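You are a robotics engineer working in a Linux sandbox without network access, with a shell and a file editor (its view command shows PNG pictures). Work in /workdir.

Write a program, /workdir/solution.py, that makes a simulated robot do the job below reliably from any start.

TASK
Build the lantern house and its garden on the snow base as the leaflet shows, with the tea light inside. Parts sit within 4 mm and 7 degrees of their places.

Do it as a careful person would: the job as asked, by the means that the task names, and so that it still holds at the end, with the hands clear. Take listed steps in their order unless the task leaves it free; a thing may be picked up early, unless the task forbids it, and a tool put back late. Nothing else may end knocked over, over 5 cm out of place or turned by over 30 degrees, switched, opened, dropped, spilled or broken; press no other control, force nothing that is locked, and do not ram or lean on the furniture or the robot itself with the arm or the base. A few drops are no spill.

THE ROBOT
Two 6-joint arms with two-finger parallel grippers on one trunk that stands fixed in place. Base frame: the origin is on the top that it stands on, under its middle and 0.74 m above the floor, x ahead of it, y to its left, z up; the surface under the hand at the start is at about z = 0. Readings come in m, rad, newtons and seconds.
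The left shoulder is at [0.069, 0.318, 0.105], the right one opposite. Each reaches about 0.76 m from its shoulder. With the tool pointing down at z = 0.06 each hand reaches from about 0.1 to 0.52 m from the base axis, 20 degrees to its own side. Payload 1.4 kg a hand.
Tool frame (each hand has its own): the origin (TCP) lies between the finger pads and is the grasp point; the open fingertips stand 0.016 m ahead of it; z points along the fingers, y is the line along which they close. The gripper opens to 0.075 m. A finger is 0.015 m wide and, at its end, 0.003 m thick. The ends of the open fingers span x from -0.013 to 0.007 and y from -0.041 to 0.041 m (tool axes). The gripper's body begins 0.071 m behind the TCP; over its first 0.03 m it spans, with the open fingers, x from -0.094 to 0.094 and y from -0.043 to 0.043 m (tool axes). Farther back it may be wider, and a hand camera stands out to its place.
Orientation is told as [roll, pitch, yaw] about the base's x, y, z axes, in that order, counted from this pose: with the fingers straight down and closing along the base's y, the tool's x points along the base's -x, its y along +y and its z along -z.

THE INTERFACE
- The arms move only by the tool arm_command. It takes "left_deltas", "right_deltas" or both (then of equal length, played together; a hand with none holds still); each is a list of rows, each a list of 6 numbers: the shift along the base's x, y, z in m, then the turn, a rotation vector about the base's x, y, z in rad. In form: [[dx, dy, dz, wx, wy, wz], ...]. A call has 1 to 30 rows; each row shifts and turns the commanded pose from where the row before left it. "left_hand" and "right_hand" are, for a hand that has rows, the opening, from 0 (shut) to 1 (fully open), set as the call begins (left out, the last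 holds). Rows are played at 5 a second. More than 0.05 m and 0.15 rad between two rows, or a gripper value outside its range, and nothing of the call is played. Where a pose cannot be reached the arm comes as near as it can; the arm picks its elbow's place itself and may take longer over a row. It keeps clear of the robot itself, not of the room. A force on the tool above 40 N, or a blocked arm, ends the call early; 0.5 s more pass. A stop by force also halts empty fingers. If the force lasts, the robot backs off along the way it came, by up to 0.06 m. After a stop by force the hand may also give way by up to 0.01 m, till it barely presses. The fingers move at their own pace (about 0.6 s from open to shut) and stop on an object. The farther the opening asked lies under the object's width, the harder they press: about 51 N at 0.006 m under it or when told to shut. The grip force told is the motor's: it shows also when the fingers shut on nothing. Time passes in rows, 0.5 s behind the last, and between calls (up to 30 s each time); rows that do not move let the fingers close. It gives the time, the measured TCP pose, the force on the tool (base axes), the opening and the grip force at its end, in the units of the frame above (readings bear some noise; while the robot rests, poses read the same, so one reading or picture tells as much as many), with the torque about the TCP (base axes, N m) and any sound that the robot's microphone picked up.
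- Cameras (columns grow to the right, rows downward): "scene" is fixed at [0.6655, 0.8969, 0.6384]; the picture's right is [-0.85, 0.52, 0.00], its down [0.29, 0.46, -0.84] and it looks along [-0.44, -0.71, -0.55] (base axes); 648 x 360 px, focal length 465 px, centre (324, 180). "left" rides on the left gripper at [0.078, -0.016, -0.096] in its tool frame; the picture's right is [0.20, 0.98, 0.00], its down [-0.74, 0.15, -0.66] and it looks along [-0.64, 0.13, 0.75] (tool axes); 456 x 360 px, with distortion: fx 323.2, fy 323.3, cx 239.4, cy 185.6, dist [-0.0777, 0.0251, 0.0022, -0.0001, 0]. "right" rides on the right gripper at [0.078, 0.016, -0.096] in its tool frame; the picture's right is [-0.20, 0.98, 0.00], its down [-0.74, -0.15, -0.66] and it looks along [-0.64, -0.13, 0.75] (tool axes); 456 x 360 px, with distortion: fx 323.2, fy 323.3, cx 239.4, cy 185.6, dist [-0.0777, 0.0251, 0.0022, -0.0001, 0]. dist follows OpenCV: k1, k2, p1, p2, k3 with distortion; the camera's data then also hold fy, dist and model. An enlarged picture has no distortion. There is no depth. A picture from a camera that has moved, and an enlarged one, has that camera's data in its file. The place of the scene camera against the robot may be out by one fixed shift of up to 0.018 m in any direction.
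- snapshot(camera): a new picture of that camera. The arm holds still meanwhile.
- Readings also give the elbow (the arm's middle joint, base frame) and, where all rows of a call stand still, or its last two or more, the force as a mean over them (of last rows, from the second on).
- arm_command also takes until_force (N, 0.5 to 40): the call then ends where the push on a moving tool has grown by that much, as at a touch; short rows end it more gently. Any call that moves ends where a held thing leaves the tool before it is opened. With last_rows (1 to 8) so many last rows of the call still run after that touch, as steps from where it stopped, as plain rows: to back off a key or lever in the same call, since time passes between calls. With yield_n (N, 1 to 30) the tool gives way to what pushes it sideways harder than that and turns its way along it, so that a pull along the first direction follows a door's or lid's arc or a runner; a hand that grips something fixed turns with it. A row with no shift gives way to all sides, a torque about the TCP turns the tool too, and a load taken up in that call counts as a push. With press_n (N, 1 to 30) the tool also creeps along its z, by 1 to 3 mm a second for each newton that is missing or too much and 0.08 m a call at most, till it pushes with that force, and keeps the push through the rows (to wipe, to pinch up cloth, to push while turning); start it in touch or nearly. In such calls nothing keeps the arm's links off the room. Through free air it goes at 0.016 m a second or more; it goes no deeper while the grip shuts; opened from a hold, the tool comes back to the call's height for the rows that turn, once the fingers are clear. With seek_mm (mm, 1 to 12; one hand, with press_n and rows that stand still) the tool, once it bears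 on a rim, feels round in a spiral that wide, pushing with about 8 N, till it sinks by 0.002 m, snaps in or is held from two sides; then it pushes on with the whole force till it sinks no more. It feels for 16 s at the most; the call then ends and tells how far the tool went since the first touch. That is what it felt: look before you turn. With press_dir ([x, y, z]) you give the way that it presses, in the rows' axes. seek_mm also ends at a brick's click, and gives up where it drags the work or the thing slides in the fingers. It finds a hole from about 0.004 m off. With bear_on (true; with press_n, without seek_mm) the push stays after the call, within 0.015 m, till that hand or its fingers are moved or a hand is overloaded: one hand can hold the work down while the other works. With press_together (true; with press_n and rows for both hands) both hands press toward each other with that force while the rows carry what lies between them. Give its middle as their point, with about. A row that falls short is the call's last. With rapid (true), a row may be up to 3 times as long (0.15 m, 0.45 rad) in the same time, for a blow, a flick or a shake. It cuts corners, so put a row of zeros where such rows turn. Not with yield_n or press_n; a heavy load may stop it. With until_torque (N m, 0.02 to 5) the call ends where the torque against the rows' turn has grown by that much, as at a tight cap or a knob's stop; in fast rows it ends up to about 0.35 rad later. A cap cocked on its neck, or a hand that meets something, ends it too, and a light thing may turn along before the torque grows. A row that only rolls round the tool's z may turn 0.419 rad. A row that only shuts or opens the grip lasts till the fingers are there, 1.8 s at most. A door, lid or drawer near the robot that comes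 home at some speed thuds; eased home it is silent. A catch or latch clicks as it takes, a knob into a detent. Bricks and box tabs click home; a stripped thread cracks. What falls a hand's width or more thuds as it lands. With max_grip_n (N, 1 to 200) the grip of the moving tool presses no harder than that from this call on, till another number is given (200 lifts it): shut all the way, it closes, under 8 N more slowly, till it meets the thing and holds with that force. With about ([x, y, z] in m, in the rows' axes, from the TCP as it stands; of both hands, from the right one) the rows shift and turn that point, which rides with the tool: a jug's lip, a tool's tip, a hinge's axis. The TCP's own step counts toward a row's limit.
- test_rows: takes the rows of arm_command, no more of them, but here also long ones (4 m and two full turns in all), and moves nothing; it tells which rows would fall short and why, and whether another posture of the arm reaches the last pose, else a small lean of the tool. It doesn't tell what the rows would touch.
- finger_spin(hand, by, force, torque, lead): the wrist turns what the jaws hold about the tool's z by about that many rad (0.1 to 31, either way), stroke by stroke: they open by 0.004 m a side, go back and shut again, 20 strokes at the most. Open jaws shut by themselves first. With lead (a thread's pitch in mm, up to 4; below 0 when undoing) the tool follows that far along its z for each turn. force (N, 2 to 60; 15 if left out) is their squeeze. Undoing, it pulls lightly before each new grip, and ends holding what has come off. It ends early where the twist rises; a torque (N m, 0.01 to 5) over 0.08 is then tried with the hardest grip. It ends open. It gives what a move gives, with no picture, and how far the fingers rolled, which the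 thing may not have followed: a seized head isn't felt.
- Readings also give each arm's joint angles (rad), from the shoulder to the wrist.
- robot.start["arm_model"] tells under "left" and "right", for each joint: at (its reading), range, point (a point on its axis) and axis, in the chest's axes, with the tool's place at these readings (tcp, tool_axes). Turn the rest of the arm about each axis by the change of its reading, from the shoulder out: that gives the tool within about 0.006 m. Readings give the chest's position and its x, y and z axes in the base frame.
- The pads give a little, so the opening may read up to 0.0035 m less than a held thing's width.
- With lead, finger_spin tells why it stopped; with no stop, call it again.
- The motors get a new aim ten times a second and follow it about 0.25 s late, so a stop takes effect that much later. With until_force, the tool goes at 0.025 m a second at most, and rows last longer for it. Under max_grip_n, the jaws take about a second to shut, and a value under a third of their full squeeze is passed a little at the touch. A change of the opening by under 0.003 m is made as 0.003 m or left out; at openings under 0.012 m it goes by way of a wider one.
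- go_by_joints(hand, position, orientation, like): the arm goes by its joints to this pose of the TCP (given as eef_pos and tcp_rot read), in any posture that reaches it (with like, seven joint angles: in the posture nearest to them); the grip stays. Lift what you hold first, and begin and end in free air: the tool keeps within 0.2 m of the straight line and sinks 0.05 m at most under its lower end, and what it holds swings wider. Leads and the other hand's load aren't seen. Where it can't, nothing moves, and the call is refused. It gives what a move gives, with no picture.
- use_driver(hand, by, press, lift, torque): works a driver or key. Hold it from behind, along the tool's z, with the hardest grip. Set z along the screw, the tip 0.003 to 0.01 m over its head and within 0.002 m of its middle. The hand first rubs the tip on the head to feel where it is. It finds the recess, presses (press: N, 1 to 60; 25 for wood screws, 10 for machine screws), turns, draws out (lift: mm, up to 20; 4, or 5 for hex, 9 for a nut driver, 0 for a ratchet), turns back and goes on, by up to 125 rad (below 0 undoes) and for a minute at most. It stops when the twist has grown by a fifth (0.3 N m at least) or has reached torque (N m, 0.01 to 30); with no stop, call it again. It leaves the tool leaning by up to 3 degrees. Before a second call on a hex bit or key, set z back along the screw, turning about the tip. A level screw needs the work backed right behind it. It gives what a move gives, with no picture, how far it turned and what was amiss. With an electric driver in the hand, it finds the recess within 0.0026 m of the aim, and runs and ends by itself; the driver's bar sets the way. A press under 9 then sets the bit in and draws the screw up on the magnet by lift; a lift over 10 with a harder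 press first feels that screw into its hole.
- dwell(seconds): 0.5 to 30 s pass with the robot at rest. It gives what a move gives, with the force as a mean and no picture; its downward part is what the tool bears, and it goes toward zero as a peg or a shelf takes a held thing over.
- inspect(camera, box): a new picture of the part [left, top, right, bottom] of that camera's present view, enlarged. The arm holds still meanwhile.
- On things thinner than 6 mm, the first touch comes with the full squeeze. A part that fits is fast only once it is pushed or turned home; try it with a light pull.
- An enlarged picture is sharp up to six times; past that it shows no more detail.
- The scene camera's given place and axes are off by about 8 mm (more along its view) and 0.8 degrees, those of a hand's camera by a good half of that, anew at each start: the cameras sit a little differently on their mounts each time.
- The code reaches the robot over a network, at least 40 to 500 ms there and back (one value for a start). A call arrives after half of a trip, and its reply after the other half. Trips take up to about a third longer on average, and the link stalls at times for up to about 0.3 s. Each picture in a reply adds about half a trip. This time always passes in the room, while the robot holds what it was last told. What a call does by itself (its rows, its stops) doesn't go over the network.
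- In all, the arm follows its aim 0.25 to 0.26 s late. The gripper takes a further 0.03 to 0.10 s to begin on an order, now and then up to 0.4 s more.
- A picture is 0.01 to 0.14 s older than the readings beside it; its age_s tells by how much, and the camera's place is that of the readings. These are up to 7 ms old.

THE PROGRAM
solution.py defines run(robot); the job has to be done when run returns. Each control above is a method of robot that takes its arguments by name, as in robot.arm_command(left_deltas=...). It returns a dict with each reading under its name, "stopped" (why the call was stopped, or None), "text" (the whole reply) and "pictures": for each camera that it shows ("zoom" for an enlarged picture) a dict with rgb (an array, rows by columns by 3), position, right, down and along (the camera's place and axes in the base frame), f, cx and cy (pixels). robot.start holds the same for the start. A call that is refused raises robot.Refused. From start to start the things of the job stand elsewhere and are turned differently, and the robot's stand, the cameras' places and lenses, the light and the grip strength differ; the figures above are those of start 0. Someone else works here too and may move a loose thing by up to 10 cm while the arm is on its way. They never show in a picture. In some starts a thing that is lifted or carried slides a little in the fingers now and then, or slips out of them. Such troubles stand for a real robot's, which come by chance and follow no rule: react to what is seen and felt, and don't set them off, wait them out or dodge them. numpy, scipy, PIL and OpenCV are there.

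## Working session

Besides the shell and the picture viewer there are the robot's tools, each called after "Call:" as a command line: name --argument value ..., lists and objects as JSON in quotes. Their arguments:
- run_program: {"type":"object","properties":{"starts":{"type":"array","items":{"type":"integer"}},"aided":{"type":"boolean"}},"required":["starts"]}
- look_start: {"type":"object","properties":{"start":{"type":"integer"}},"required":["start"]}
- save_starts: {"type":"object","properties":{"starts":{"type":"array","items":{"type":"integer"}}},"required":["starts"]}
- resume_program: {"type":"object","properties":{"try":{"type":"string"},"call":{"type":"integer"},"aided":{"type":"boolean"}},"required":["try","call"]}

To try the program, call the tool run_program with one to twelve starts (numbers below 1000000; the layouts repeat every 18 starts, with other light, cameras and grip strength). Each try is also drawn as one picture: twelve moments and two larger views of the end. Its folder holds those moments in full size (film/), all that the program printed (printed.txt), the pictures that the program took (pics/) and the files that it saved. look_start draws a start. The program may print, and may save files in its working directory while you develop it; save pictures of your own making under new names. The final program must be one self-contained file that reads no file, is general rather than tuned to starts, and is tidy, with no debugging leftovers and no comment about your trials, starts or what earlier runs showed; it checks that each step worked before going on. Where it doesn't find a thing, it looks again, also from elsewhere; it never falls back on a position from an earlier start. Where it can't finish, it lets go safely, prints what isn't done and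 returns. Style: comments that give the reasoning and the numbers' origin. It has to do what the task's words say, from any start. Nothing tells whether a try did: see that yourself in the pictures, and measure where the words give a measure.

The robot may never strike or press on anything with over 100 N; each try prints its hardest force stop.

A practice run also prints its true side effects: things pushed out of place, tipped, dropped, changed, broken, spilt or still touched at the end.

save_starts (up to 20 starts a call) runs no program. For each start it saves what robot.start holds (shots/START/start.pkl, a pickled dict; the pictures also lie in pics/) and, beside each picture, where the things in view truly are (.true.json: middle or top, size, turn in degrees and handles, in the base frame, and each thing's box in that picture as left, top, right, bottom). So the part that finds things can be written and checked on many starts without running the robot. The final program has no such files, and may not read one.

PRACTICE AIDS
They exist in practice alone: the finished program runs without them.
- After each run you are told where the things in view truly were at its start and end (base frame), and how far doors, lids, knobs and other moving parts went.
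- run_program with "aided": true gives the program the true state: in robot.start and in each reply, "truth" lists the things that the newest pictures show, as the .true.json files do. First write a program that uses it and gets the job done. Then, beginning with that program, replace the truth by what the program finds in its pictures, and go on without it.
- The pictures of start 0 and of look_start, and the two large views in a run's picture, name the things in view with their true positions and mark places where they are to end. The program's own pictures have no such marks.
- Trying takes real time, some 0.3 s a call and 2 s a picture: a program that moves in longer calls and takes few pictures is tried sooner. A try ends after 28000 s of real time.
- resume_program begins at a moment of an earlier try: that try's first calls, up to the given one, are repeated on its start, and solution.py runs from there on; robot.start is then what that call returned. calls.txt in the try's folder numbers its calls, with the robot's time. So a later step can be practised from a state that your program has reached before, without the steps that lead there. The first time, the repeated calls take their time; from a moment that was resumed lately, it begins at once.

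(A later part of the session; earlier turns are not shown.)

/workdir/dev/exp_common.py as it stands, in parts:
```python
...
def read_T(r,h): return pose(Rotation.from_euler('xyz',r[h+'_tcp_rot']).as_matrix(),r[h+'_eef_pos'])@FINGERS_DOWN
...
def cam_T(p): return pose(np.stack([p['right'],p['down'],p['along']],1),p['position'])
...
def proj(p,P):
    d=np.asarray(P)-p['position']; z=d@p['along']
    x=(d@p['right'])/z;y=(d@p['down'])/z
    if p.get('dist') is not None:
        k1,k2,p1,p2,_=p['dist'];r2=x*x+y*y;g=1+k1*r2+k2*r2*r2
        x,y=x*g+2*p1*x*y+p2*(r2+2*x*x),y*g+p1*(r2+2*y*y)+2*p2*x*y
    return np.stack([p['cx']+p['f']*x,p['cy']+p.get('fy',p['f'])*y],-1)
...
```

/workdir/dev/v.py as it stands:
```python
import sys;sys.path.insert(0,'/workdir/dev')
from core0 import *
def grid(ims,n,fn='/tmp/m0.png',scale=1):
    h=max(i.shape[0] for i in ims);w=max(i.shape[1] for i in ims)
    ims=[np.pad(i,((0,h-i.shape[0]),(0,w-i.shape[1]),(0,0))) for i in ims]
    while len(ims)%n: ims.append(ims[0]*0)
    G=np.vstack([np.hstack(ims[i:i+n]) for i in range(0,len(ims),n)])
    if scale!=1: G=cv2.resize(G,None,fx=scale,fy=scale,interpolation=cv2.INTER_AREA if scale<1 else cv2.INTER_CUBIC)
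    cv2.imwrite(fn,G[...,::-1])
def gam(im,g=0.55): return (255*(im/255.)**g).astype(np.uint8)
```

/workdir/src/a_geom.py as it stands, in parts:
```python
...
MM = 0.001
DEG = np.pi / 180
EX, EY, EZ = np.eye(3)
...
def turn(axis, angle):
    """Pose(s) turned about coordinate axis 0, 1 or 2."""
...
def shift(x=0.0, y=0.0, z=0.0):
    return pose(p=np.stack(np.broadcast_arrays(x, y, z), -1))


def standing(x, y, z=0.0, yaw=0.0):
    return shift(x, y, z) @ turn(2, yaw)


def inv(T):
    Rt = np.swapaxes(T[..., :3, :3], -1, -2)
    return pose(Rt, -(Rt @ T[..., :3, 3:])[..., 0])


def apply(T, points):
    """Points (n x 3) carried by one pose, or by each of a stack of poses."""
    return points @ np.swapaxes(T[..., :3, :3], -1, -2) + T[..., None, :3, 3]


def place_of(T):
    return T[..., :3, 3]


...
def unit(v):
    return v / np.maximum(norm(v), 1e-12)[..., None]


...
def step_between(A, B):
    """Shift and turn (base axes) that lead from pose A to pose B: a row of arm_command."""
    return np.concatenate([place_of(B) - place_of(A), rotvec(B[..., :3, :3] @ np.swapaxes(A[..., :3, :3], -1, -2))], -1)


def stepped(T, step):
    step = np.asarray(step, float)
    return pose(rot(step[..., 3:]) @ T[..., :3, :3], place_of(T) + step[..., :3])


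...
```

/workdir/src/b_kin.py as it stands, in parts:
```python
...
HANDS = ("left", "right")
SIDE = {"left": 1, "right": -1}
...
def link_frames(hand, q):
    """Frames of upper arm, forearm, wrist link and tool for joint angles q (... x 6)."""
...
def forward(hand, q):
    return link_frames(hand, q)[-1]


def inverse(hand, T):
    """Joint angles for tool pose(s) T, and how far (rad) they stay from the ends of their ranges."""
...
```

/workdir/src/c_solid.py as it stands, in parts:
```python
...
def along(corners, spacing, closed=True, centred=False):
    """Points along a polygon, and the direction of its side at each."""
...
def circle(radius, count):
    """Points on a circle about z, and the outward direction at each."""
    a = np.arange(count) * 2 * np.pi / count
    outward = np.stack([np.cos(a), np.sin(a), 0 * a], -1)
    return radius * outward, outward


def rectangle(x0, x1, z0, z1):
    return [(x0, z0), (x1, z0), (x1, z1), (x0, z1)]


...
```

Call:
run_program --starts '[17,15]' --aided true

```text
start 17: the program ran to its end; ended at 593 s after 516 calls; force stops 0; side effects: lh back is still touched; picture: runs/006_start17/film.png
truly, at the start (base frame, m): snow base middle [0.267, 0.064, 0.01], turned -83.0 degrees; battery tea light middle [0.097, -0.179, 0.019], turned 75.0 degrees; red door gable middle [0.424, 0.308, 0.066], turned -95.0 degrees; white back gable middle [0.479, 0.303, 0.066], turned -95.0 degrees; side wall middle [0.315, 0.317, 0.043], turned -95.0 degrees; side wall middle [0.37, 0.312, 0.043], turned -95.0 degrees; picket fence middle [0.26, 0.321, 0.029], turned -95.0 degrees; grey roof middle [0.448, 0.054, 0.04], turned -80.0 degrees; orange chimney middle [0.08, -0.112, 0.021], turned -98.0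 degrees; tall fir tree middle [0.262, -0.325, 0.055], turned -40.0 degrees; small fir tree middle [0.43, -0.129, 0.038], turned -154.0 degrees; wooden snowman middle [0.541, -0.319, 0.038], turned -167.0 degrees; star post middle [0.355, -0.234, 0.063], turned -90.0 degrees; black top hat middle [0.41, -0.324, 0.009], turned 158.0 degrees; wall block middle [0.374, 0.312, 0.008], turned -95.0 degrees; garden block middle [0.355, -0.199, 0.008], turned -90.0 degrees
truly, at the end (base frame, m): snow base middle [0.273, 0.065, 0.01], turned -85.0 degrees; battery tea light middle [0.097, -0.179, 0.019], turned 75.0 degrees; red door gable middle [0.422, 0.406, 0.066], turned -91.0 degrees; white back gable middle [0.471, 0.406, 0.066], turned -91.0 degrees; side wall middle [0.305, 0.407, 0.043], turned -91.0 degrees; side wall middle [0.36, 0.406, 0.043], turned -91.0 degrees; picket fence middle [0.25, 0.407, 0.029], turned -91.0 degrees; grey roof middle [0.448, 0.054, 0.04], turned -80.0 degrees; orange chimney middle [0.08, -0.112, 0.021], turned -98.0 degrees; tall fir tree middle [0.262, -0.325, 0.055], turned -40.0 degrees; small fir tree middle [0.43, -0.129, 0.038], turned -154.0 degrees; wooden snowman middle [0.541, -0.319, 0.038], turned -167.0 degrees; star post middle [0.355, -0.234, 0.063], turned -90.0 degrees; black top hat middle [0.41, -0.324, 0.009], turned 158.0 degrees; wall block middle [0.365, 0.406, 0.008], turned -91.0 degrees; garden block middle [0.355, -0.199, 0.008], turned -90.0 degrees
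STOP None ["left hand out of reach, approached as far as the arm can: row 15 (row 15: the arm would meet the robot's body; short by 0.003 m and 0.087 rad)"]
STOP None ['left hand out of reach, approached as far as the arm can: row 12 (row 12: joint 6 at its end (1 is at the shoulder); short by 0.002 m and 0.122 rad)']
STOP None ['left hand out of reach, approached as far as the arm can: row 1 (row 1: joint 6 at its end (1 is at the shoulder); short by 0.026 m and 0.035 rad)']
STOP None ['left hand out of reach, approached as far as the arm can: row 29 (row 29: joint 6 at its end (1 is at the shoulder); short by 0.006 m and 0.087 rad)']
STOP None ['left hand out of reach, approached as far as the arm can: row 1 (row 1: joint 6 at its end (1 is at the shoulder); short by 0.008 m and 0.122 rad)']
STOP None ["left hand out of reach, approached as far as the arm can: row 3 (row 3: the arm would meet the robot's body; short by 0.021 m and 0.105 rad)"]
STOP None ['left hand out of reach, approached as far as the arm can: row 4 (row 4: joint 6 at its end (1 is at the shoulder); short by 0.004 m and 0.017 rad)']
STOP None ['left hand out of reach, approached as far as the arm can: row 1 (row 1: joint 6 at its end (1 is at the shoulder); short by 0.012 m and 0.052 rad)']
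STOP None ['left hand out of reach, approached as far as the arm can: row 1 (row 1: joint 6 at its end (1 is at the shoulder); short by 0.009 m and 0.087 rad)']
STOP None ['left hand out of reach, approached as far as the arm can: row 2 (row 2: joint 6 at its end (1 is at the shoulder); short by 0.011 m and 0.052 rad)']
STOP stopped in row 13 (left hand): the arm was blocked (forearm on something outside); the commanded pose is now the measured one []
STOP None ['left hand out of reach, approached as far as the arm can: row 26 (row 26: joint 6 at its end (1 is at the shoulder); short by 0.01 m and 0.122 rad)']

start 15: the program ran to its end; ended at 554 s after 524 calls; force stops 0; side effects: none; picture: runs/006_start15/film.png
truly, at the start (base frame, m): snow base middle [0.3, 0.04, 0.01], turned -90.0 degrees; battery tea light middle [0.135, -0.024, 0.019], turned 62.0 degrees; red door gable middle [0.405, 0.283, 0.066], turned -81.0 degrees; white back gable middle [0.459, 0.292, 0.066], turned -81.0 degrees; side wall middle [0.296, 0.265, 0.043], turned -81.0 degrees; side wall middle [0.35, 0.274, 0.043], turned -81.0 degrees; picket fence middle [0.242, 0.256, 0.029], turned -81.0 degrees; grey roof middle [0.471, 0.107, 0.04], turned -78.0 degrees; orange chimney middle [0.368, -0.279, 0.021], turned -77.0 degrees; tall fir tree middle [0.56, -0.249, 0.055], turned -25.0 degrees; small fir tree middle [0.164, -0.185, 0.038], turned 107.0 degrees; wooden snowman middle [0.361, -0.358, 0.038], turned -139.0 degrees; star post middle [0.4, -0.209, 0.063], turned -86.0 degrees; black top hat middle [0.245, -0.131, 0.009], turned 153.0 degrees; wall block middle [0.355, 0.274, 0.008], turned -81.0 degrees; garden block middle [0.398, -0.174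, 0.008], turned -86.0 degrees
truly, at the end (base frame, m): snow base middle [0.3, 0.04, 0.01], turned -90.0 degrees; battery tea light middle [0.135, -0.024, 0.019], turned 62.0 degrees; red door gable middle [0.405, 0.283, 0.066], turned -81.0 degrees; white back gable middle [0.459, 0.292, 0.066], turned -81.0 degrees; side wall middle [0.296, 0.265, 0.043], turned -81.0 degrees; side wall middle [0.35, 0.274, 0.043], turned -81.0 degrees; picket fence middle [0.242, 0.256, 0.029], turned -81.0 degrees; grey roof middle [0.471, 0.107, 0.04], turned -78.0 degrees; orange chimney middle [0.368, -0.279, 0.021], turned -77.0 degrees; tall fir tree middle [0.56, -0.249, 0.055], turned -25.0 degrees; small fir tree middle [0.164, -0.185, 0.038], turned 107.0 degrees; wooden snowman middle [0.361, -0.358, 0.038], turned -139.0 degrees; star post middle [0.4, -0.209, 0.063], turned -86.0 degrees; black top hat middle [0.245, -0.131, 0.009], turned 153.0 degrees; wall block middle [0.355, 0.274, 0.008], turned -81.0 degrees; garden block middle [0.398, -0.174, 0.008], turned -86.0 degrees
```

```bash
cd /workdir
cat > dev/xlib.py <<'E'
import sys
for f in ('src/a_geom.py','src/b_kin.py','src/c_solid.py','dev/exp_common.py'): exec(open('/workdir/'+f).read())
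sys.path.insert(0,'/workdir/dev')
from v import grid,gam
from scipy.ndimage import map_coordinates
def base_curves(sp=0.003,hole=4.5,sl=(51,6),well=19.6):
    P=[];N=[];K=[]
    def rect(cx,cy,w,h,sgn,k):
        c=np.array(rectangle(cx-w/2,cx+w/2,cy-h/2,cy+h/2))*MM
        p,d=along(c,sp if sgn<0 else sp*3,centred=True)
        P.append(np.c_[p,np.full(len(p),0.02)]);N.append(sgn*np.c_[d[:,1],-d[:,0],0*d[:,0]]);K.append(np.full(len(p),k))
    rect(0,0,260,170,1,0)
    for c in[(-5,57),(-5,-27),(-78,-66)]: rect(*c,*sl,-1,1)
    for c in[(-47.5,15),(37.5,15)]: rect(*c,*sl[::-1],-1,1)
    rect(-5,-57.5,28,51,-1,3)
    for (x,y,r) in[(95,50,hole),(-98,45,hole),(-98,-18,hole),(92,-40,hole),(-5,15,well)]:
        p,n=circle(r*MM,16 if r<10 else 40);P.append(p+[x*MM,y*MM,0.02]);N.append(-n);K.append(np.full(len(p),2 if r<10 else 4))
    return np.vstack(P),np.vstack(N),np.concatenate(K)
def projc(p,X):
    q=dict(p);q.update(position=np.zeros(3),right=EX,down=EY,along=EZ);return proj(q,X)
def samp(img,uv): return cv2.remap(img,uv[...,0].astype(np.float32),uv[...,1].astype(np.float32),cv2.INTER_LINEAR,borderMode=cv2.BORDER_REPLICATE)
def normals2(p,T,P,N):
    uv=projc(p,apply(T,P));t=unit(projc(p,apply(T,P+1e-4*np.cross(N,EZ)))-uv);n=np.c_[t[:,1],-t[:,0]]
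    n*=np.sign(((projc(p,apply(T,P+1e-4*N))-uv)*n).sum(1))[:,None]
    return uv,n
def fit_base(p,T,coarse=True,cur=None,off=0.0):
    P,N,K=cur or base_curves()
    g=p['rgb'].min(2).astype(np.float32);H,W=g.shape
    if coarse:
        gs=cv2.GaussianBlur(cv2.resize(g,None,fx=.5,fy=.5,interpolation=cv2.INTER_AREA),(0,0),1.0)
        gx,gy=[cv2.Sobel(gs,cv2.CV_32F,*d)/8 for d in((1,0),(0,1))];m=np.hypot(gx,gy)+3;gx/=m;gy/=m
        gx,gy=[np.pad(a,200) for a in(gx,gy)];best=(-1e9,)
        for a in np.arange(-9,10,1.5)*DEG:
          for dz in(-0.015,0,0.015):
            T2=shift(z=dz)@T@turn(2,a);uv,n=normals2(p,T2,P,N);u=np.round(uv/2-.25).astype(int)+200;S=0;r=28
            for (x,y),nn in zip(u[::2],n[::2]):
                if r<=x<gx.shape[1]-r and r<=y<gx.shape[0]-r: S=S-nn[0]*gx[y-r:y+r,x-r:x+r]-nn[1]*gy[y-r:y+r,x-r:x+r]
            j=np.unravel_index(S.argmax(),S.shape)
            if S[j]>best[0]: best=(S[j],T2,(np.array(j[::-1])-r)*2)
        T=best[1];uv=projc(p,apply(T,P))+best[2]
        T=gn(p,T,P,np.tile([[1.,0]],(len(P),1)),uv,np.ones(len(P)),both=True)
    for R in (8,6,4,3,2,2):
        uv,n=normals2(p,T,P,N);k=np.arange(-R-1,R+1.01,0.5)
        pr=samp(g,uv[:,None]+k[None,:,None]*n[:,None]);d=pr[:,:-2]-pr[:,2:]
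        d=cv2.GaussianBlur(d,(5,1),1.0)
        j=(d*np.exp(-0.3*(k[1:-1]/R)**2))[:,1:-1].argmax(1)+1;i=np.arange(len(j));a,b,c=d[i,j-1],d[i,j],d[i,j+1]
        s=k[j+1]+0.25*np.clip((a-c)/np.minimum(a-2*b+c,-1e-6),-2,2)
        w=(b>8)&(uv[:,0]>3)&(uv[:,0]<W-4)&(uv[:,1]>3)&(uv[:,1]<H-4)&(samp(g,(uv+(s[:,None]-2)*n)[None])[0]>0.6*np.percentile(pr.max(1),70))
        tg=uv+(s[:,None]-off)*n
        T=gn(p,T,P,n,tg,w*1.0,c=max(R/3,0.6))
    res=((tg-projc(p,apply(T,P)))*n).sum(1)
    return T,res,w,K
def gn(p,T,P,n,tg,w,c=1.0,both=False):
    for it in range(6):
        X=apply(T,P);uv=projc(p,X);ctr=place_of(T)
        J=[]
        for k in range(6):
            e=np.zeros(6);e[k]=1e-6;J.append((projc(p,apply(stepped(T,e),P))-uv)/1e-6)
        J=np.stack(J,-1)
        if both: A=J.reshape(-1,6);r=(tg-uv).ravel();ww=np.ones(len(r))
        else: A=(J*n[:,:,None]).sum(1);r=((tg-uv)*n).sum(1);ww=w/(1+(r/c)**2)**2
        T=stepped(T,np.linalg.solve((A.T*ww)@A+np.diag([1e2]*3+[10]*3),(A.T*ww)@r))
    return T
E
cat > dev/a3.py <<'E'
from xlib import *
for run in ('006_start15','006_start17'):
    B,out=pickle.load(open(f'/workdir/runs/{run}/out.pkl','rb'));ims=[];prev=None
    for o in out:
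        p=o['p'];T0=inv(cam_T(p))@B
        if o['kind']=='small' and prev is not None: T,res,w,K=fit_base(p,inv(cam_T(p))@prev,False)
        else: T,res,w,K=fit_base(p,T0)
        prev=cam_T(p)@T
        good=w&(np.abs(res)<0.7);o['Tcb']=T;o['n']=good.sum();o['rms']=res[good].std()
        if o['kind']=='big':
            im=p['rgb'].copy()
            for u in projc(p,apply(T,base_curves()[0]))[good]: cv2.circle(im,tuple(int(x) for x in np.round(u)),1,(255,0,0),-1)
            ims.append(im)
            if o['k']%4==0: print(o['h'],o['k'],o['n'],round(o['rms'],2),[round(float(np.median(res[good&(K==k)])),2) for k in range(5)],step_between(cam_T(p),B@inv(T))*[1e3,1e3,1e3,57.3,57.3,57.3])
        del p['rgb']
    pickle.dump((B,out),open(f'/tmp/{run}.pkl','wb'))
    if run[-1]=='5': grid(ims[::4][:12],4,scale=0.8)
E
cd dev; time python3 a3.py 2>&1 | grep -v Warn
```

```text
  return _methods._mean(a, axis=axis, dtype=dtype,
  ret = ret.dtype.type(ret / rcount)
left 0 337 0.2 [0.06, 0.4, 0.48, 0.05, 0.16] [ 3.467   5.6094 -0.7473 -0.7405  1.2131  0.497 ]
left 4 321 0.22 [0.07, 0.42, 0.51, 0.04, 0.22] [-0.5344  0.3292 -5.663  -0.0569  1.1583  0.6519]
left 8 355 0.21 [0.07, 0.45, 0.52, 0.05, 0.22] [ 1.1561  2.9008 -9.7251  0.8298  1.3657  0.6445]
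left 12 370 0.2 [0.05, 0.43, 0.47, 0.11, 0.29] [ 1.2638  2.3058 -0.425  -1.1821  0.1365  0.5077]
left 16 366 0.2 [0.04, 0.35, 0.42, -0.01, 0.22] [ 1.6056  3.1404 -0.8287 -0.7098  1.226   0.1522]
left 20 328 0.22 [0.09, 0.45, 0.54, 0.01, 0.27] [ 2.7805  4.1371 -0.2514 -0.5124  0.9745  0.3332]
left 24 375 0.19 [0.07, 0.37, 0.5, 0.11, 0.28] [ 0.5631 -1.6199 -5.9948  1.4959  0.7902 -0.253 ]
right 0 332 0.22 [0.08, 0.41, 0.5, 0.01, 0.31] [-16.0791   6.6215  12.31     2.134   -2.8477   0.4075]
right 4 377 0.2 [0.07, 0.41, 0.55, 0.07, 0.24] [-15.6651   6.6432   6.1304   0.9707  -3.5751   0.6107]
right 8 357 0.22 [0.07, 0.49, 0.52, 0.03, 0.31] [-14.8198   9.0913   5.1704   1.5362  -2.9866   0.2084]
right 12 322 0.23 [0.1, 0.42, 0.52, 0.01, 0.27] [-14.8182   1.0249   5.4406   2.599   -2.6577   0.2563]
right 16 413 0.2 [0.06, 0.44, 0.53, 0.07, 0.25] [-16.1626   1.4698   6.4773   2.9677  -2.4438   0.4388]
right 20 397 0.21 [0.06, 0.47, 0.54, 0.05, 0.3] [-13.3695   1.8129   8.3905   2.8402  -2.7653   0.3216]
right 24 360 0.21 [0.07, 0.45, 0.52, 0.08, 0.27] [-17.3614  -0.578    3.5612   2.8287  -2.6441   0.1631]
left 0 243 0.23 [0.13, 0.35, 0.4, 0.07, 0.33] [12.3753  6.6564 -4.3095  0.0216  2.6112  0.5745]
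left 4 213 0.24 [0.04, 0.31, 0.42, 0.09, 0.24] [-0.9304 -1.6007 -0.2714  1.0568  0.3603  0.9839]
left 8 125 0.25 [0.31, 0.03, 0.12, nan, 0.18] [-1.7624  6.9986 -1.6048  1.2426 -0.8001  1.5672]
left 12 172 0.26 [-0.01, 0.26, 0.23, -0.04, -0.15] [-1.0389  2.3217 -0.2005 -0.6973  1.4935  1.9698]
left 16 189 0.24 [0.09, 0.3, 0.57, 0.02, -0.05] [-0.4434  7.2732 -5.0196 -0.0012  2.0512  2.6291]
left 20 161 0.25 [0.1, 0.38, 0.19, 0.06, -0.11] [-5.5139 -2.8563 -5.0778  1.1808 -0.3401  3.0845]
left 24 266 0.26 [0.01, 0.52, 0.6, 0.08, 0.26] [-3.1334 -3.0853  1.8383 -0.5431  0.7542  2.5226]
right 0 358 0.22 [0.04, 0.38, 0.38, -0.04, 0.19] [ -1.9628 -10.6731  -8.2196  -0.5987  -0.1934   3.357 ]
right 4 368 0.18 [0.03, 0.33, 0.39, -0.0, 0.12] [-5.7176 -6.0449 -6.8665 -0.0428 -0.2043  3.1923]
right 8 386 0.22 [0.01, 0.36, 0.39, -0.07, 0.23] [  1.4833 -10.1253  -6.6425  -0.2857   0.3313   3.0069]
right 12 345 0.21 [0.05, 0.4, 0.41, -0.04, 0.21] [-0.6275 -7.4365 -6.3565  0.3527  0.0143  2.9576]
right 16 348 0.19 [0.02, 0.34, 0.39, -0.02, 0.19] [-4.7669 -7.9112 -6.5677  0.0181 -0.0215  2.8716]
right 20 354 0.2 [0.04, 0.39, 0.42, 0.0, 0.26] [ -0.4227   4.2417 -12.6254  -1.8818   1.5162   2.9261]
right 24 384 0.19 [0.03, 0.32, 0.39, -0.0, 0.25] [-1.4402 -7.3414 -7.0273  0.4496 -0.4096  2.9216]
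real	0m20.838s
user	0m20.669s
sys	0m0.292s
```

View /tmp/m0.png

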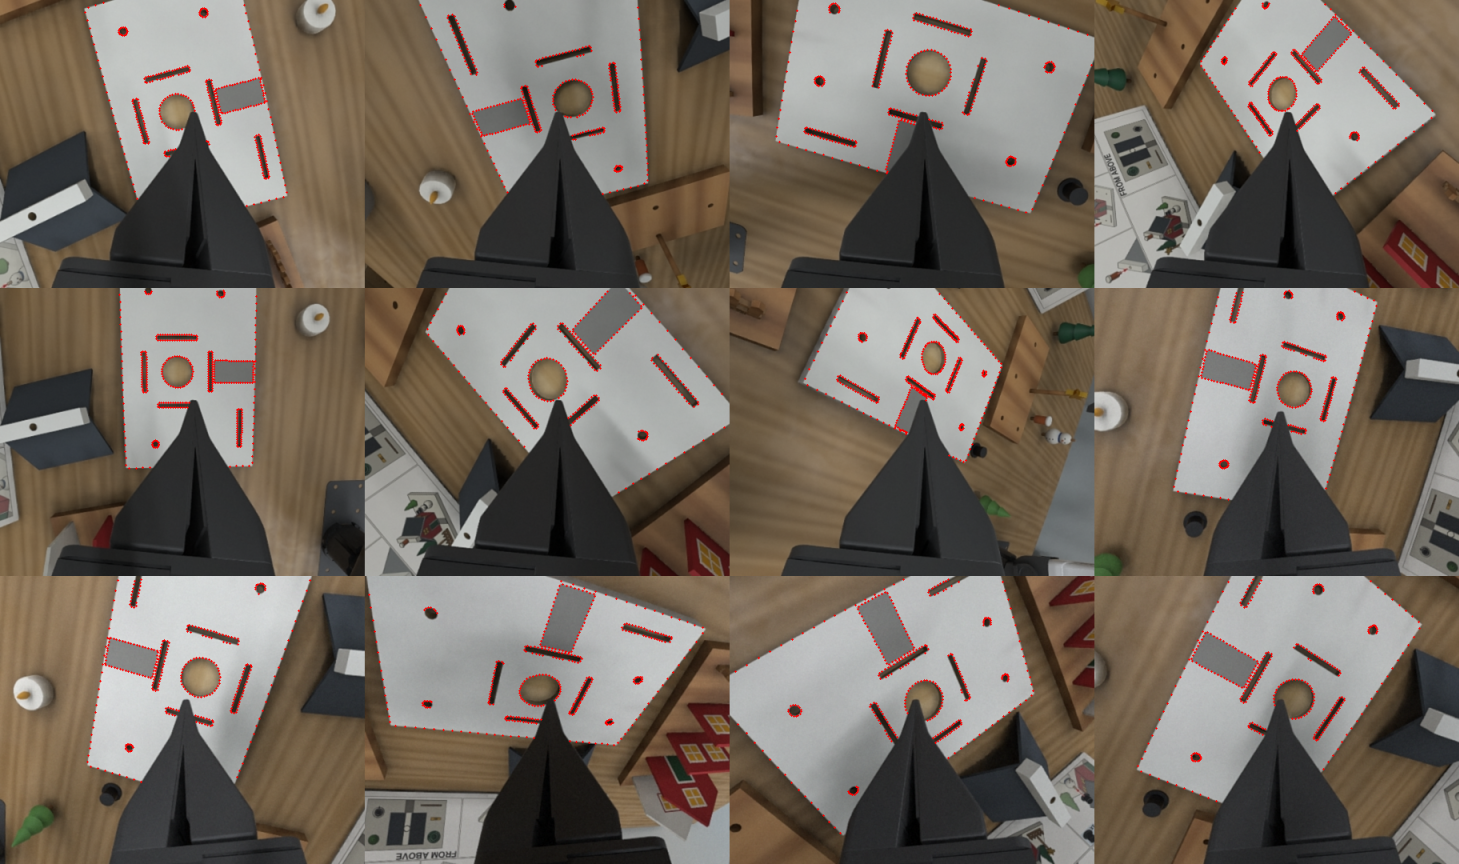

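```bash
cd /workdir/dev; cat > a4.py <<'E'
from xlib import *
from scipy.optimize import least_squares
B,out=pickle.load(open('/tmp/006_start15.pkl','rb'))
def torques(h,q):
    fr=link_frames(h,q);s=-SIDE[h]
    up,fo,wr,to=fr
    ms=[(1.5,apply(up,np.array([[0,0,0.13]]))[0]),(1.0,apply(fo,np.array([[0.12,0,0.055]]))[0]),(0.47,apply(wr,np.array([[0,0,0.03]]))[0]),(0.4,apply(to,np.array([[-0.044,0,-0.166]]))[0]),(0.6,apply(to,np.array([[-0.04,0,-0.1]]))[0])]
    j4=apply(fo,np.array([[0.245,0,0.06]]))[0]
    ax=[(None,None,0),(place_of(up),up[:3,1],0),(place_of(fo),up[:3,1],1),(j4,up[:3,1],2),(place_of(wr),-s*wr[:3,0],3),(place_of(wr),s*to[:3,2],4)]
    return np.array([0 if p is None else sum(np.cross(c-p,[0,0,-9.81*m])@a for m,c in ms[k:]) for p,a,k in ax])
for h in HANDS:
    O=[o for o in out if o['h']==h];prev=None
    for o in O:
        o['Tr']=read_T(o['r'],h);o['q']=inverse(h,o['Tr'])[0];o['tau']=torques(h,o['q']);o['qc']=inverse(h,o['cmd'])[0]
        o['dir']=np.sign(o['q']-prev) if prev is not None else 0*o['q'];prev=o['q']
    M0=np.array([inv(o['Tr'])@cam_T(o['p']) for o in O]);print('mount spread',place_of(M0).mean(0),place_of(M0).std(0)*1e3,step_between(M0[0],M0).std(0)[3:]*57.3)
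    M0=stepped(M0[0],step_between(M0[0],M0).mean(0))
    big=[o for o in O if o['kind']=='big' and o['n']>250]
    def model(x,o):
        dq=x[:6]+x[15:21]*o['tau']+x[21:27]*o['dir']+x[27:33]*np.tanh(o['tau']/0.05)
        return forward(h,o['q']+dq)@M0@stepped(np.eye(4),x[6:12]), B@standing(x[12],x[13],0,x[14])
    def err(x,o):
        C,Bb=model(x,o);Tm=inv(C)@Bb
        return step_between(inv(Bb)@C@shift(z=0.14),inv(o['Tcb'])@shift(z=0.14))*[1e3,1e3,1e3,57.3,57.3,57.3]
    for name,use in [('off',[]),('sag',[0]),('sag+dir',[0,1]),('sag+sign',[0,2]),('all',[0,1,2])]:
        pri=np.r_[[0.05]*6,[0.004]*3,[0.02]*3,0.0005,0.0005,0.005,[0.02 if 0 in use else 1e-7]*6,[0.01 if 1 in use else 1e-7]*6,[0.01 if 2 in use else 1e-7]*6]
        f=lambda y:np.r_[np.concatenate([err(y*pri,o)/[.5,.5,.5,.15,.15,.15] for o in big]),y]
        x=least_squares(f,np.zeros(33),max_nfev=8).x*pri
        E=np.array([err(x,o) for o in big])
        print(h,name,'rms',E.std(0).round(2),'\n   off',(x[:6]*57.3).round(2),'mount',(x[6:9]*1e3).round(1),(x[9:12]*57.3).round(2),'\n   sag',(x[15:21]*57.3).round(2),'dir',(x[21:27]*57.3).round(2),'sign',(x[27:]*57.3).round(2))
    print('cmd-read joints (mrad) rms',np.array([o['q']-o['qc'] for o in big]).std(0)*1e3,np.array([o['q']-o['qc'] for o in big]).mean(0)*1e3)
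    S=[o for o in O if o['k']==8];o0=S[0]
    for o in S:
        C,Bb=model(x,o0);tt=lambda o:Bb@inv(o['Tcb'])@inv(M0)
        if h=='left':print((step_between(o0['cmd'],o['cmd'])[:3]*1e3).round(1),(step_between(o0['Tr'],o['Tr'])[:3]*1e3).round(1),(step_between(tt(o0),tt(o))[:3]*1e3).round(2),((o['q']-o['qc'])*1e3).round(0),o['r'][h+'_wrist_force'])
E
python3 a4.py
```

```text
mount spread [ 0.0785 -0.0165 -0.0962] [0.4205 0.5209 0.2888] [0.05   0.0359 0.035 ]
left off rms [0.9  0.82 1.06 0.17 0.15 0.22] 
   off [-0.96 -0.01  0.46  0.48 -1.37 -0.73] mount [-0.3  1.4  2.8] [-0.02  0.13  0.29] 
   sag [-0.  0.  0.  0. -0. -0.] dir [-0.  0.  0. -0.  0. -0.] sign [-0.  0.  0.  0. -0. -0.]
left sag rms [0.72 0.65 0.99 0.18 0.16 0.22] 
   off [-0.96 -0.35 -3.61  0.62 -1.35 -0.75] mount [-0.3  1.1  3.3] [0.03 0.14 0.3 ] 
   sag [-0.    0.08  0.76  0.15  0.25  0.05] dir [-0.  0. -0.  0.  0. -0.] sign [-0.  0.  0.  0. -0.  0.]
left sag+dir rms [0.64 0.58 0.97 0.18 0.16 0.21] 
   off [-0.93 -0.23 -4.11  0.57 -1.36 -0.75] mount [-0.3  1.3  3. ] [0.02 0.15 0.3 ] 
   sag [ 0.    0.07  0.86  0.05  0.39 -0.29] dir [-0.08  0.04 -0.03 -0.01  0.03 -0.02] sign [-0.  0. -0.  0.  0.  0.]
left sag+sign rms [0.74 0.65 0.98 0.17 0.15 0.22] 
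   off [-0.96 -0.36 -3.13  0.58 -1.36 -0.76] mount [-0.3  1.1  3.2] [0.03 0.14 0.3 ] 
   sag [0.   0.07 0.7  0.09 0.39 0.  ] dir [-0.  0. -0.  0.  0. -0.] sign [ 0.    0.07 -0.13  0.07 -0.02 -0.  ]
left all rms [0.66 0.57 0.96 0.17 0.15 0.21] 
   off [-0.94 -0.26 -3.61  0.53 -1.37 -0.77] mount [-0.3  1.3  3. ] [0.02 0.14 0.3 ] 
   sag [ 0.    0.06  0.8   0.    0.75 -0.03] dir [-0.08  0.04 -0.02 -0.01  0.04 -0.03] sign [-0.    0.08 -0.14  0.06 -0.07 -0.21]
cmd-read joints (mrad) rms [5.2699 4.7458 4.2696 5.5164 7.6502 5.7985] [-1.6531  2.4884 -1.8794 -0.151  -0.8753  0.7865]
[0. 0. 0.] [0. 0. 0.] [0. 0. 0.] [-4. -6. -3.  4. -7.  5.] [0.4, 0.6, 0.6]
[1. 0. 0.] [ 0.5  0.  -0.8] [-0.02 -0.18 -0.99] [-3. -3. -3.  6. -7.  4.] [-0.5, 0.7, -0.3]
[2. 0. 0.] [ 0.7  0.1 -0.8] [-0.05 -0.3  -0.98] [-1. -5. -1.  7. -7.  6.] [0.2, 1.4, 0.0]
[3. 0. 0.] [ 1.7 -0.4 -1.7] [ 0.18 -1.12 -1.56] [-1. -1. -3.  7. -8.  5.] [-1.1, -0.4, 0.3]
[2. 0. 0.] [ 1.2 -0.7 -1.7] [ 0.21 -1.11 -1.57] [-2. -1. -2.  4. -8.  1.] [-0.5, 0.4, -0.3]
[1. 0. 0.] [ 0.6 -0.9 -1.4] [ 0.12 -1.06 -1.58] [-2. -2. -2.  2. -7. -1.] [-0.1, 0.5, 0.2]
[0. 0. 0.] [-0.1 -1.3 -1.4] [-0.27 -1.28 -1.53] [-3. -0. -4.  3. -7. -1.] [0.1, 0.8, 0.8]
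[-1.  0.  0.] [-0.1 -1.3 -1.4] [-0.31 -1.27 -1.56] [-6.  1. -5.  1. -7. -4.] [0.7, 0.3, 0.8]
[-1.  1.  0.] [-0.5 -0.7 -2.1] [-0.45 -0.68 -2.34] [-5.  3. -6.  2. -8. -4.] [0.2, -0.2, 0.1]
[-1.  2.  0.] [-0.6 -0.4 -2.4] [-0.64 -0.29 -2.62] [-4.  6. -8.  3. -7. -4.] [-0.3, -0.4, 0.0]
[-1.  3.  0.] [-0.6  1.  -3.1] [-1.1   0.96 -3.28] [-4.  9. -8.  4. -7. -1.] [-0.3, -0.4, 0.2]
[-1.  2.  0.] [-0.5  1.  -3.1] [-1.23  0.91 -3.24] [-5.  5. -4.  3. -7. -3.] [1.1, 0.3, 0.0]
[-1.  1.  0.] [-0.8  0.8 -3.1] [-1.22  0.86 -3.21] [-5. -0.  2. -0. -7. -4.] [0.4, -0.6, -0.2]
[-1.  0.  0.] [-0.6  0.3 -2.3] [-0.85  0.03 -2.37] [-6. -2.  1.  2. -7. -4.] [0.1, 0.6, -0.2]
[-1. -1.  0.] [-0.5 -0.5 -2. ] [-0.58 -0.62 -2.09] [-6. -5.  4. -1. -6. -5.] [-0.9, 1.0, -0.6]
[-1. -1.  1.] [-0.5 -1.3 -0.7] [-0.62 -1.35 -0.94] [-6. -4.  2. -2. -7. -5.] [-0.1, 0.1, -1.1]
[-1. -1.  2.] [-0.5 -1.3 -0.6] [-0.57 -1.37 -0.92] [-6. -4.  5. -5. -7. -5.] [0.5, -0.3, -0.1]
[-1. -1.  3.] [-0.6 -1.5  0. ] [-0.82 -1.97  0.12] [-6. -5.  8. -9. -7. -5.] [0.2, -0.3, -0.5]
[-1. -1.  2.] [-0.6 -1.5  0. ] [-0.86 -2.02  0.17] [-6. -5.  4. -5. -7. -5.] [-0.8, 0.8, -0.1]
[-1. -1.  1.] [-0.7 -1.7  0. ] [-0.93 -2.04  0.13] [-5. -5. -0. -1. -7. -5.] [0.7, 0.1, 0.9]
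[-1. -1.  0.] [-0.7 -1.7 -0.1] [-0.93 -2.03  0.13] [-5. -5. -3.  3. -7. -5.] [-0.8, 0.0, -0.3]
[-1. -1. -1.] [-0.9 -2.3 -1.7] [-1.13 -1.94 -1.69] [-4. -1. -5.  4. -7. -4.] [0.3, 0.7, -0.1]
[-1.  4. -1.] [-1.5  2.9 -4.2] [-2.86  2.4  -4.39] [-2.  7. -6.  7. -8.  1.] [0.0, -0.5, -0.6]
[-1. -1. -1.] [-1.2 -1.2 -2.6] [-1.38 -0.99 -2.72] [-4. -4.  1.  1. -6. -2.] [-0.5, 0.5, 0.1]
[-1. -1.  9.] [-0.9 -2.2  5.5] [-0.87 -2.66  5.31] [-4. -2.  6. -9. -7. -2.] [0.0, 1.0, -0.2]
[-1. -1. -1.] [-0.7 -1.9 -0.9] [-1.08 -2.1  -0.9 ] [-4. -4. -5.  4. -6. -3.] [0.7, -0.4, 0.4]
mount spread [ 0.0783  0.0163 -0.0964] [0.1803 0.2453 0.1751] [0.042  0.0459 0.032 ]
right off rms [0.62 0.88 1.27 0.14 0.12 0.14] 
   off [ 1.86 -0.63  1.05 -3.92  0.93 -0.33] mount [ 2.6 -0.7 -8.3] [ 0.47 -0.03 -0.8 ] 
   sag [-0.  0. -0. -0. -0. -0.] dir [-0.  0. -0.  0.  0. -0.] sign [ 0.  0. -0. -0. -0.  0.]
right sag rms [0.67 0.97 1.09 0.18 0.1  0.15] 
   off [ 1.88 -1.34  1.79 -4.07  0.95 -0.27] mount [ 2.6 -0.2 -8.6] [ 0.35 -0.01 -0.77] 
   sag [-0.    0.08 -0.06 -0.11 -0.65 -0.09] dir [-0. -0. -0. -0.  0. -0.] sign [-0.  0.  0. -0.  0.  0.]
right sag+dir rms [0.54 0.76 1.09 0.19 0.09 0.09] 
   off [ 1.91 -1.37  1.73 -4.16  0.97 -0.24] mount [ 2.6  0.2 -9. ] [ 0.36  0.01 -0.75] 
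   sag [ 0.    0.09 -0.04 -0.07 -0.57 -0.35] dir [-0.12 -0.09 -0.09 -0.05  0.01 -0.01] sign [ 0.  0.  0.  0.  0. -0.]
right sag+sign rms [0.64 0.98 1.09 0.18 0.1  0.15] 
   off [ 1.88 -1.3   1.77 -4.11  0.96 -0.28] mount [ 2.6 -0.2 -8.7] [ 0.41 -0.01 -0.77] 
   sag [-0.    0.08 -0.07 -0.06 -1.13 -0.01] dir [-0. -0. -0. -0.  0. -0.] sign [-0.   -0.05  0.07  0.04  0.16 -0.07]
right all rms [0.5  0.76 1.08 0.18 0.09 0.1 ] 
   off [ 1.91 -1.34  1.67 -4.24  0.98 -0.26] mount [ 2.6  0.3 -9.1] [ 0.42  0.   -0.76] 
   sag [ 0.    0.09 -0.04 -0.03 -1.08 -0.06] dir [-0.12 -0.09 -0.09 -0.04  0.01 -0.01] sign [ 0.   -0.05  0.07  0.07  0.17 -0.28]
cmd-read joints (mrad) rms [2.9687 6.4517 6.7445 6.4348 5.2599 5.0361] [ 0.9565  0.1727  1.8431 -1.3951  0.5334  1.4434]
```

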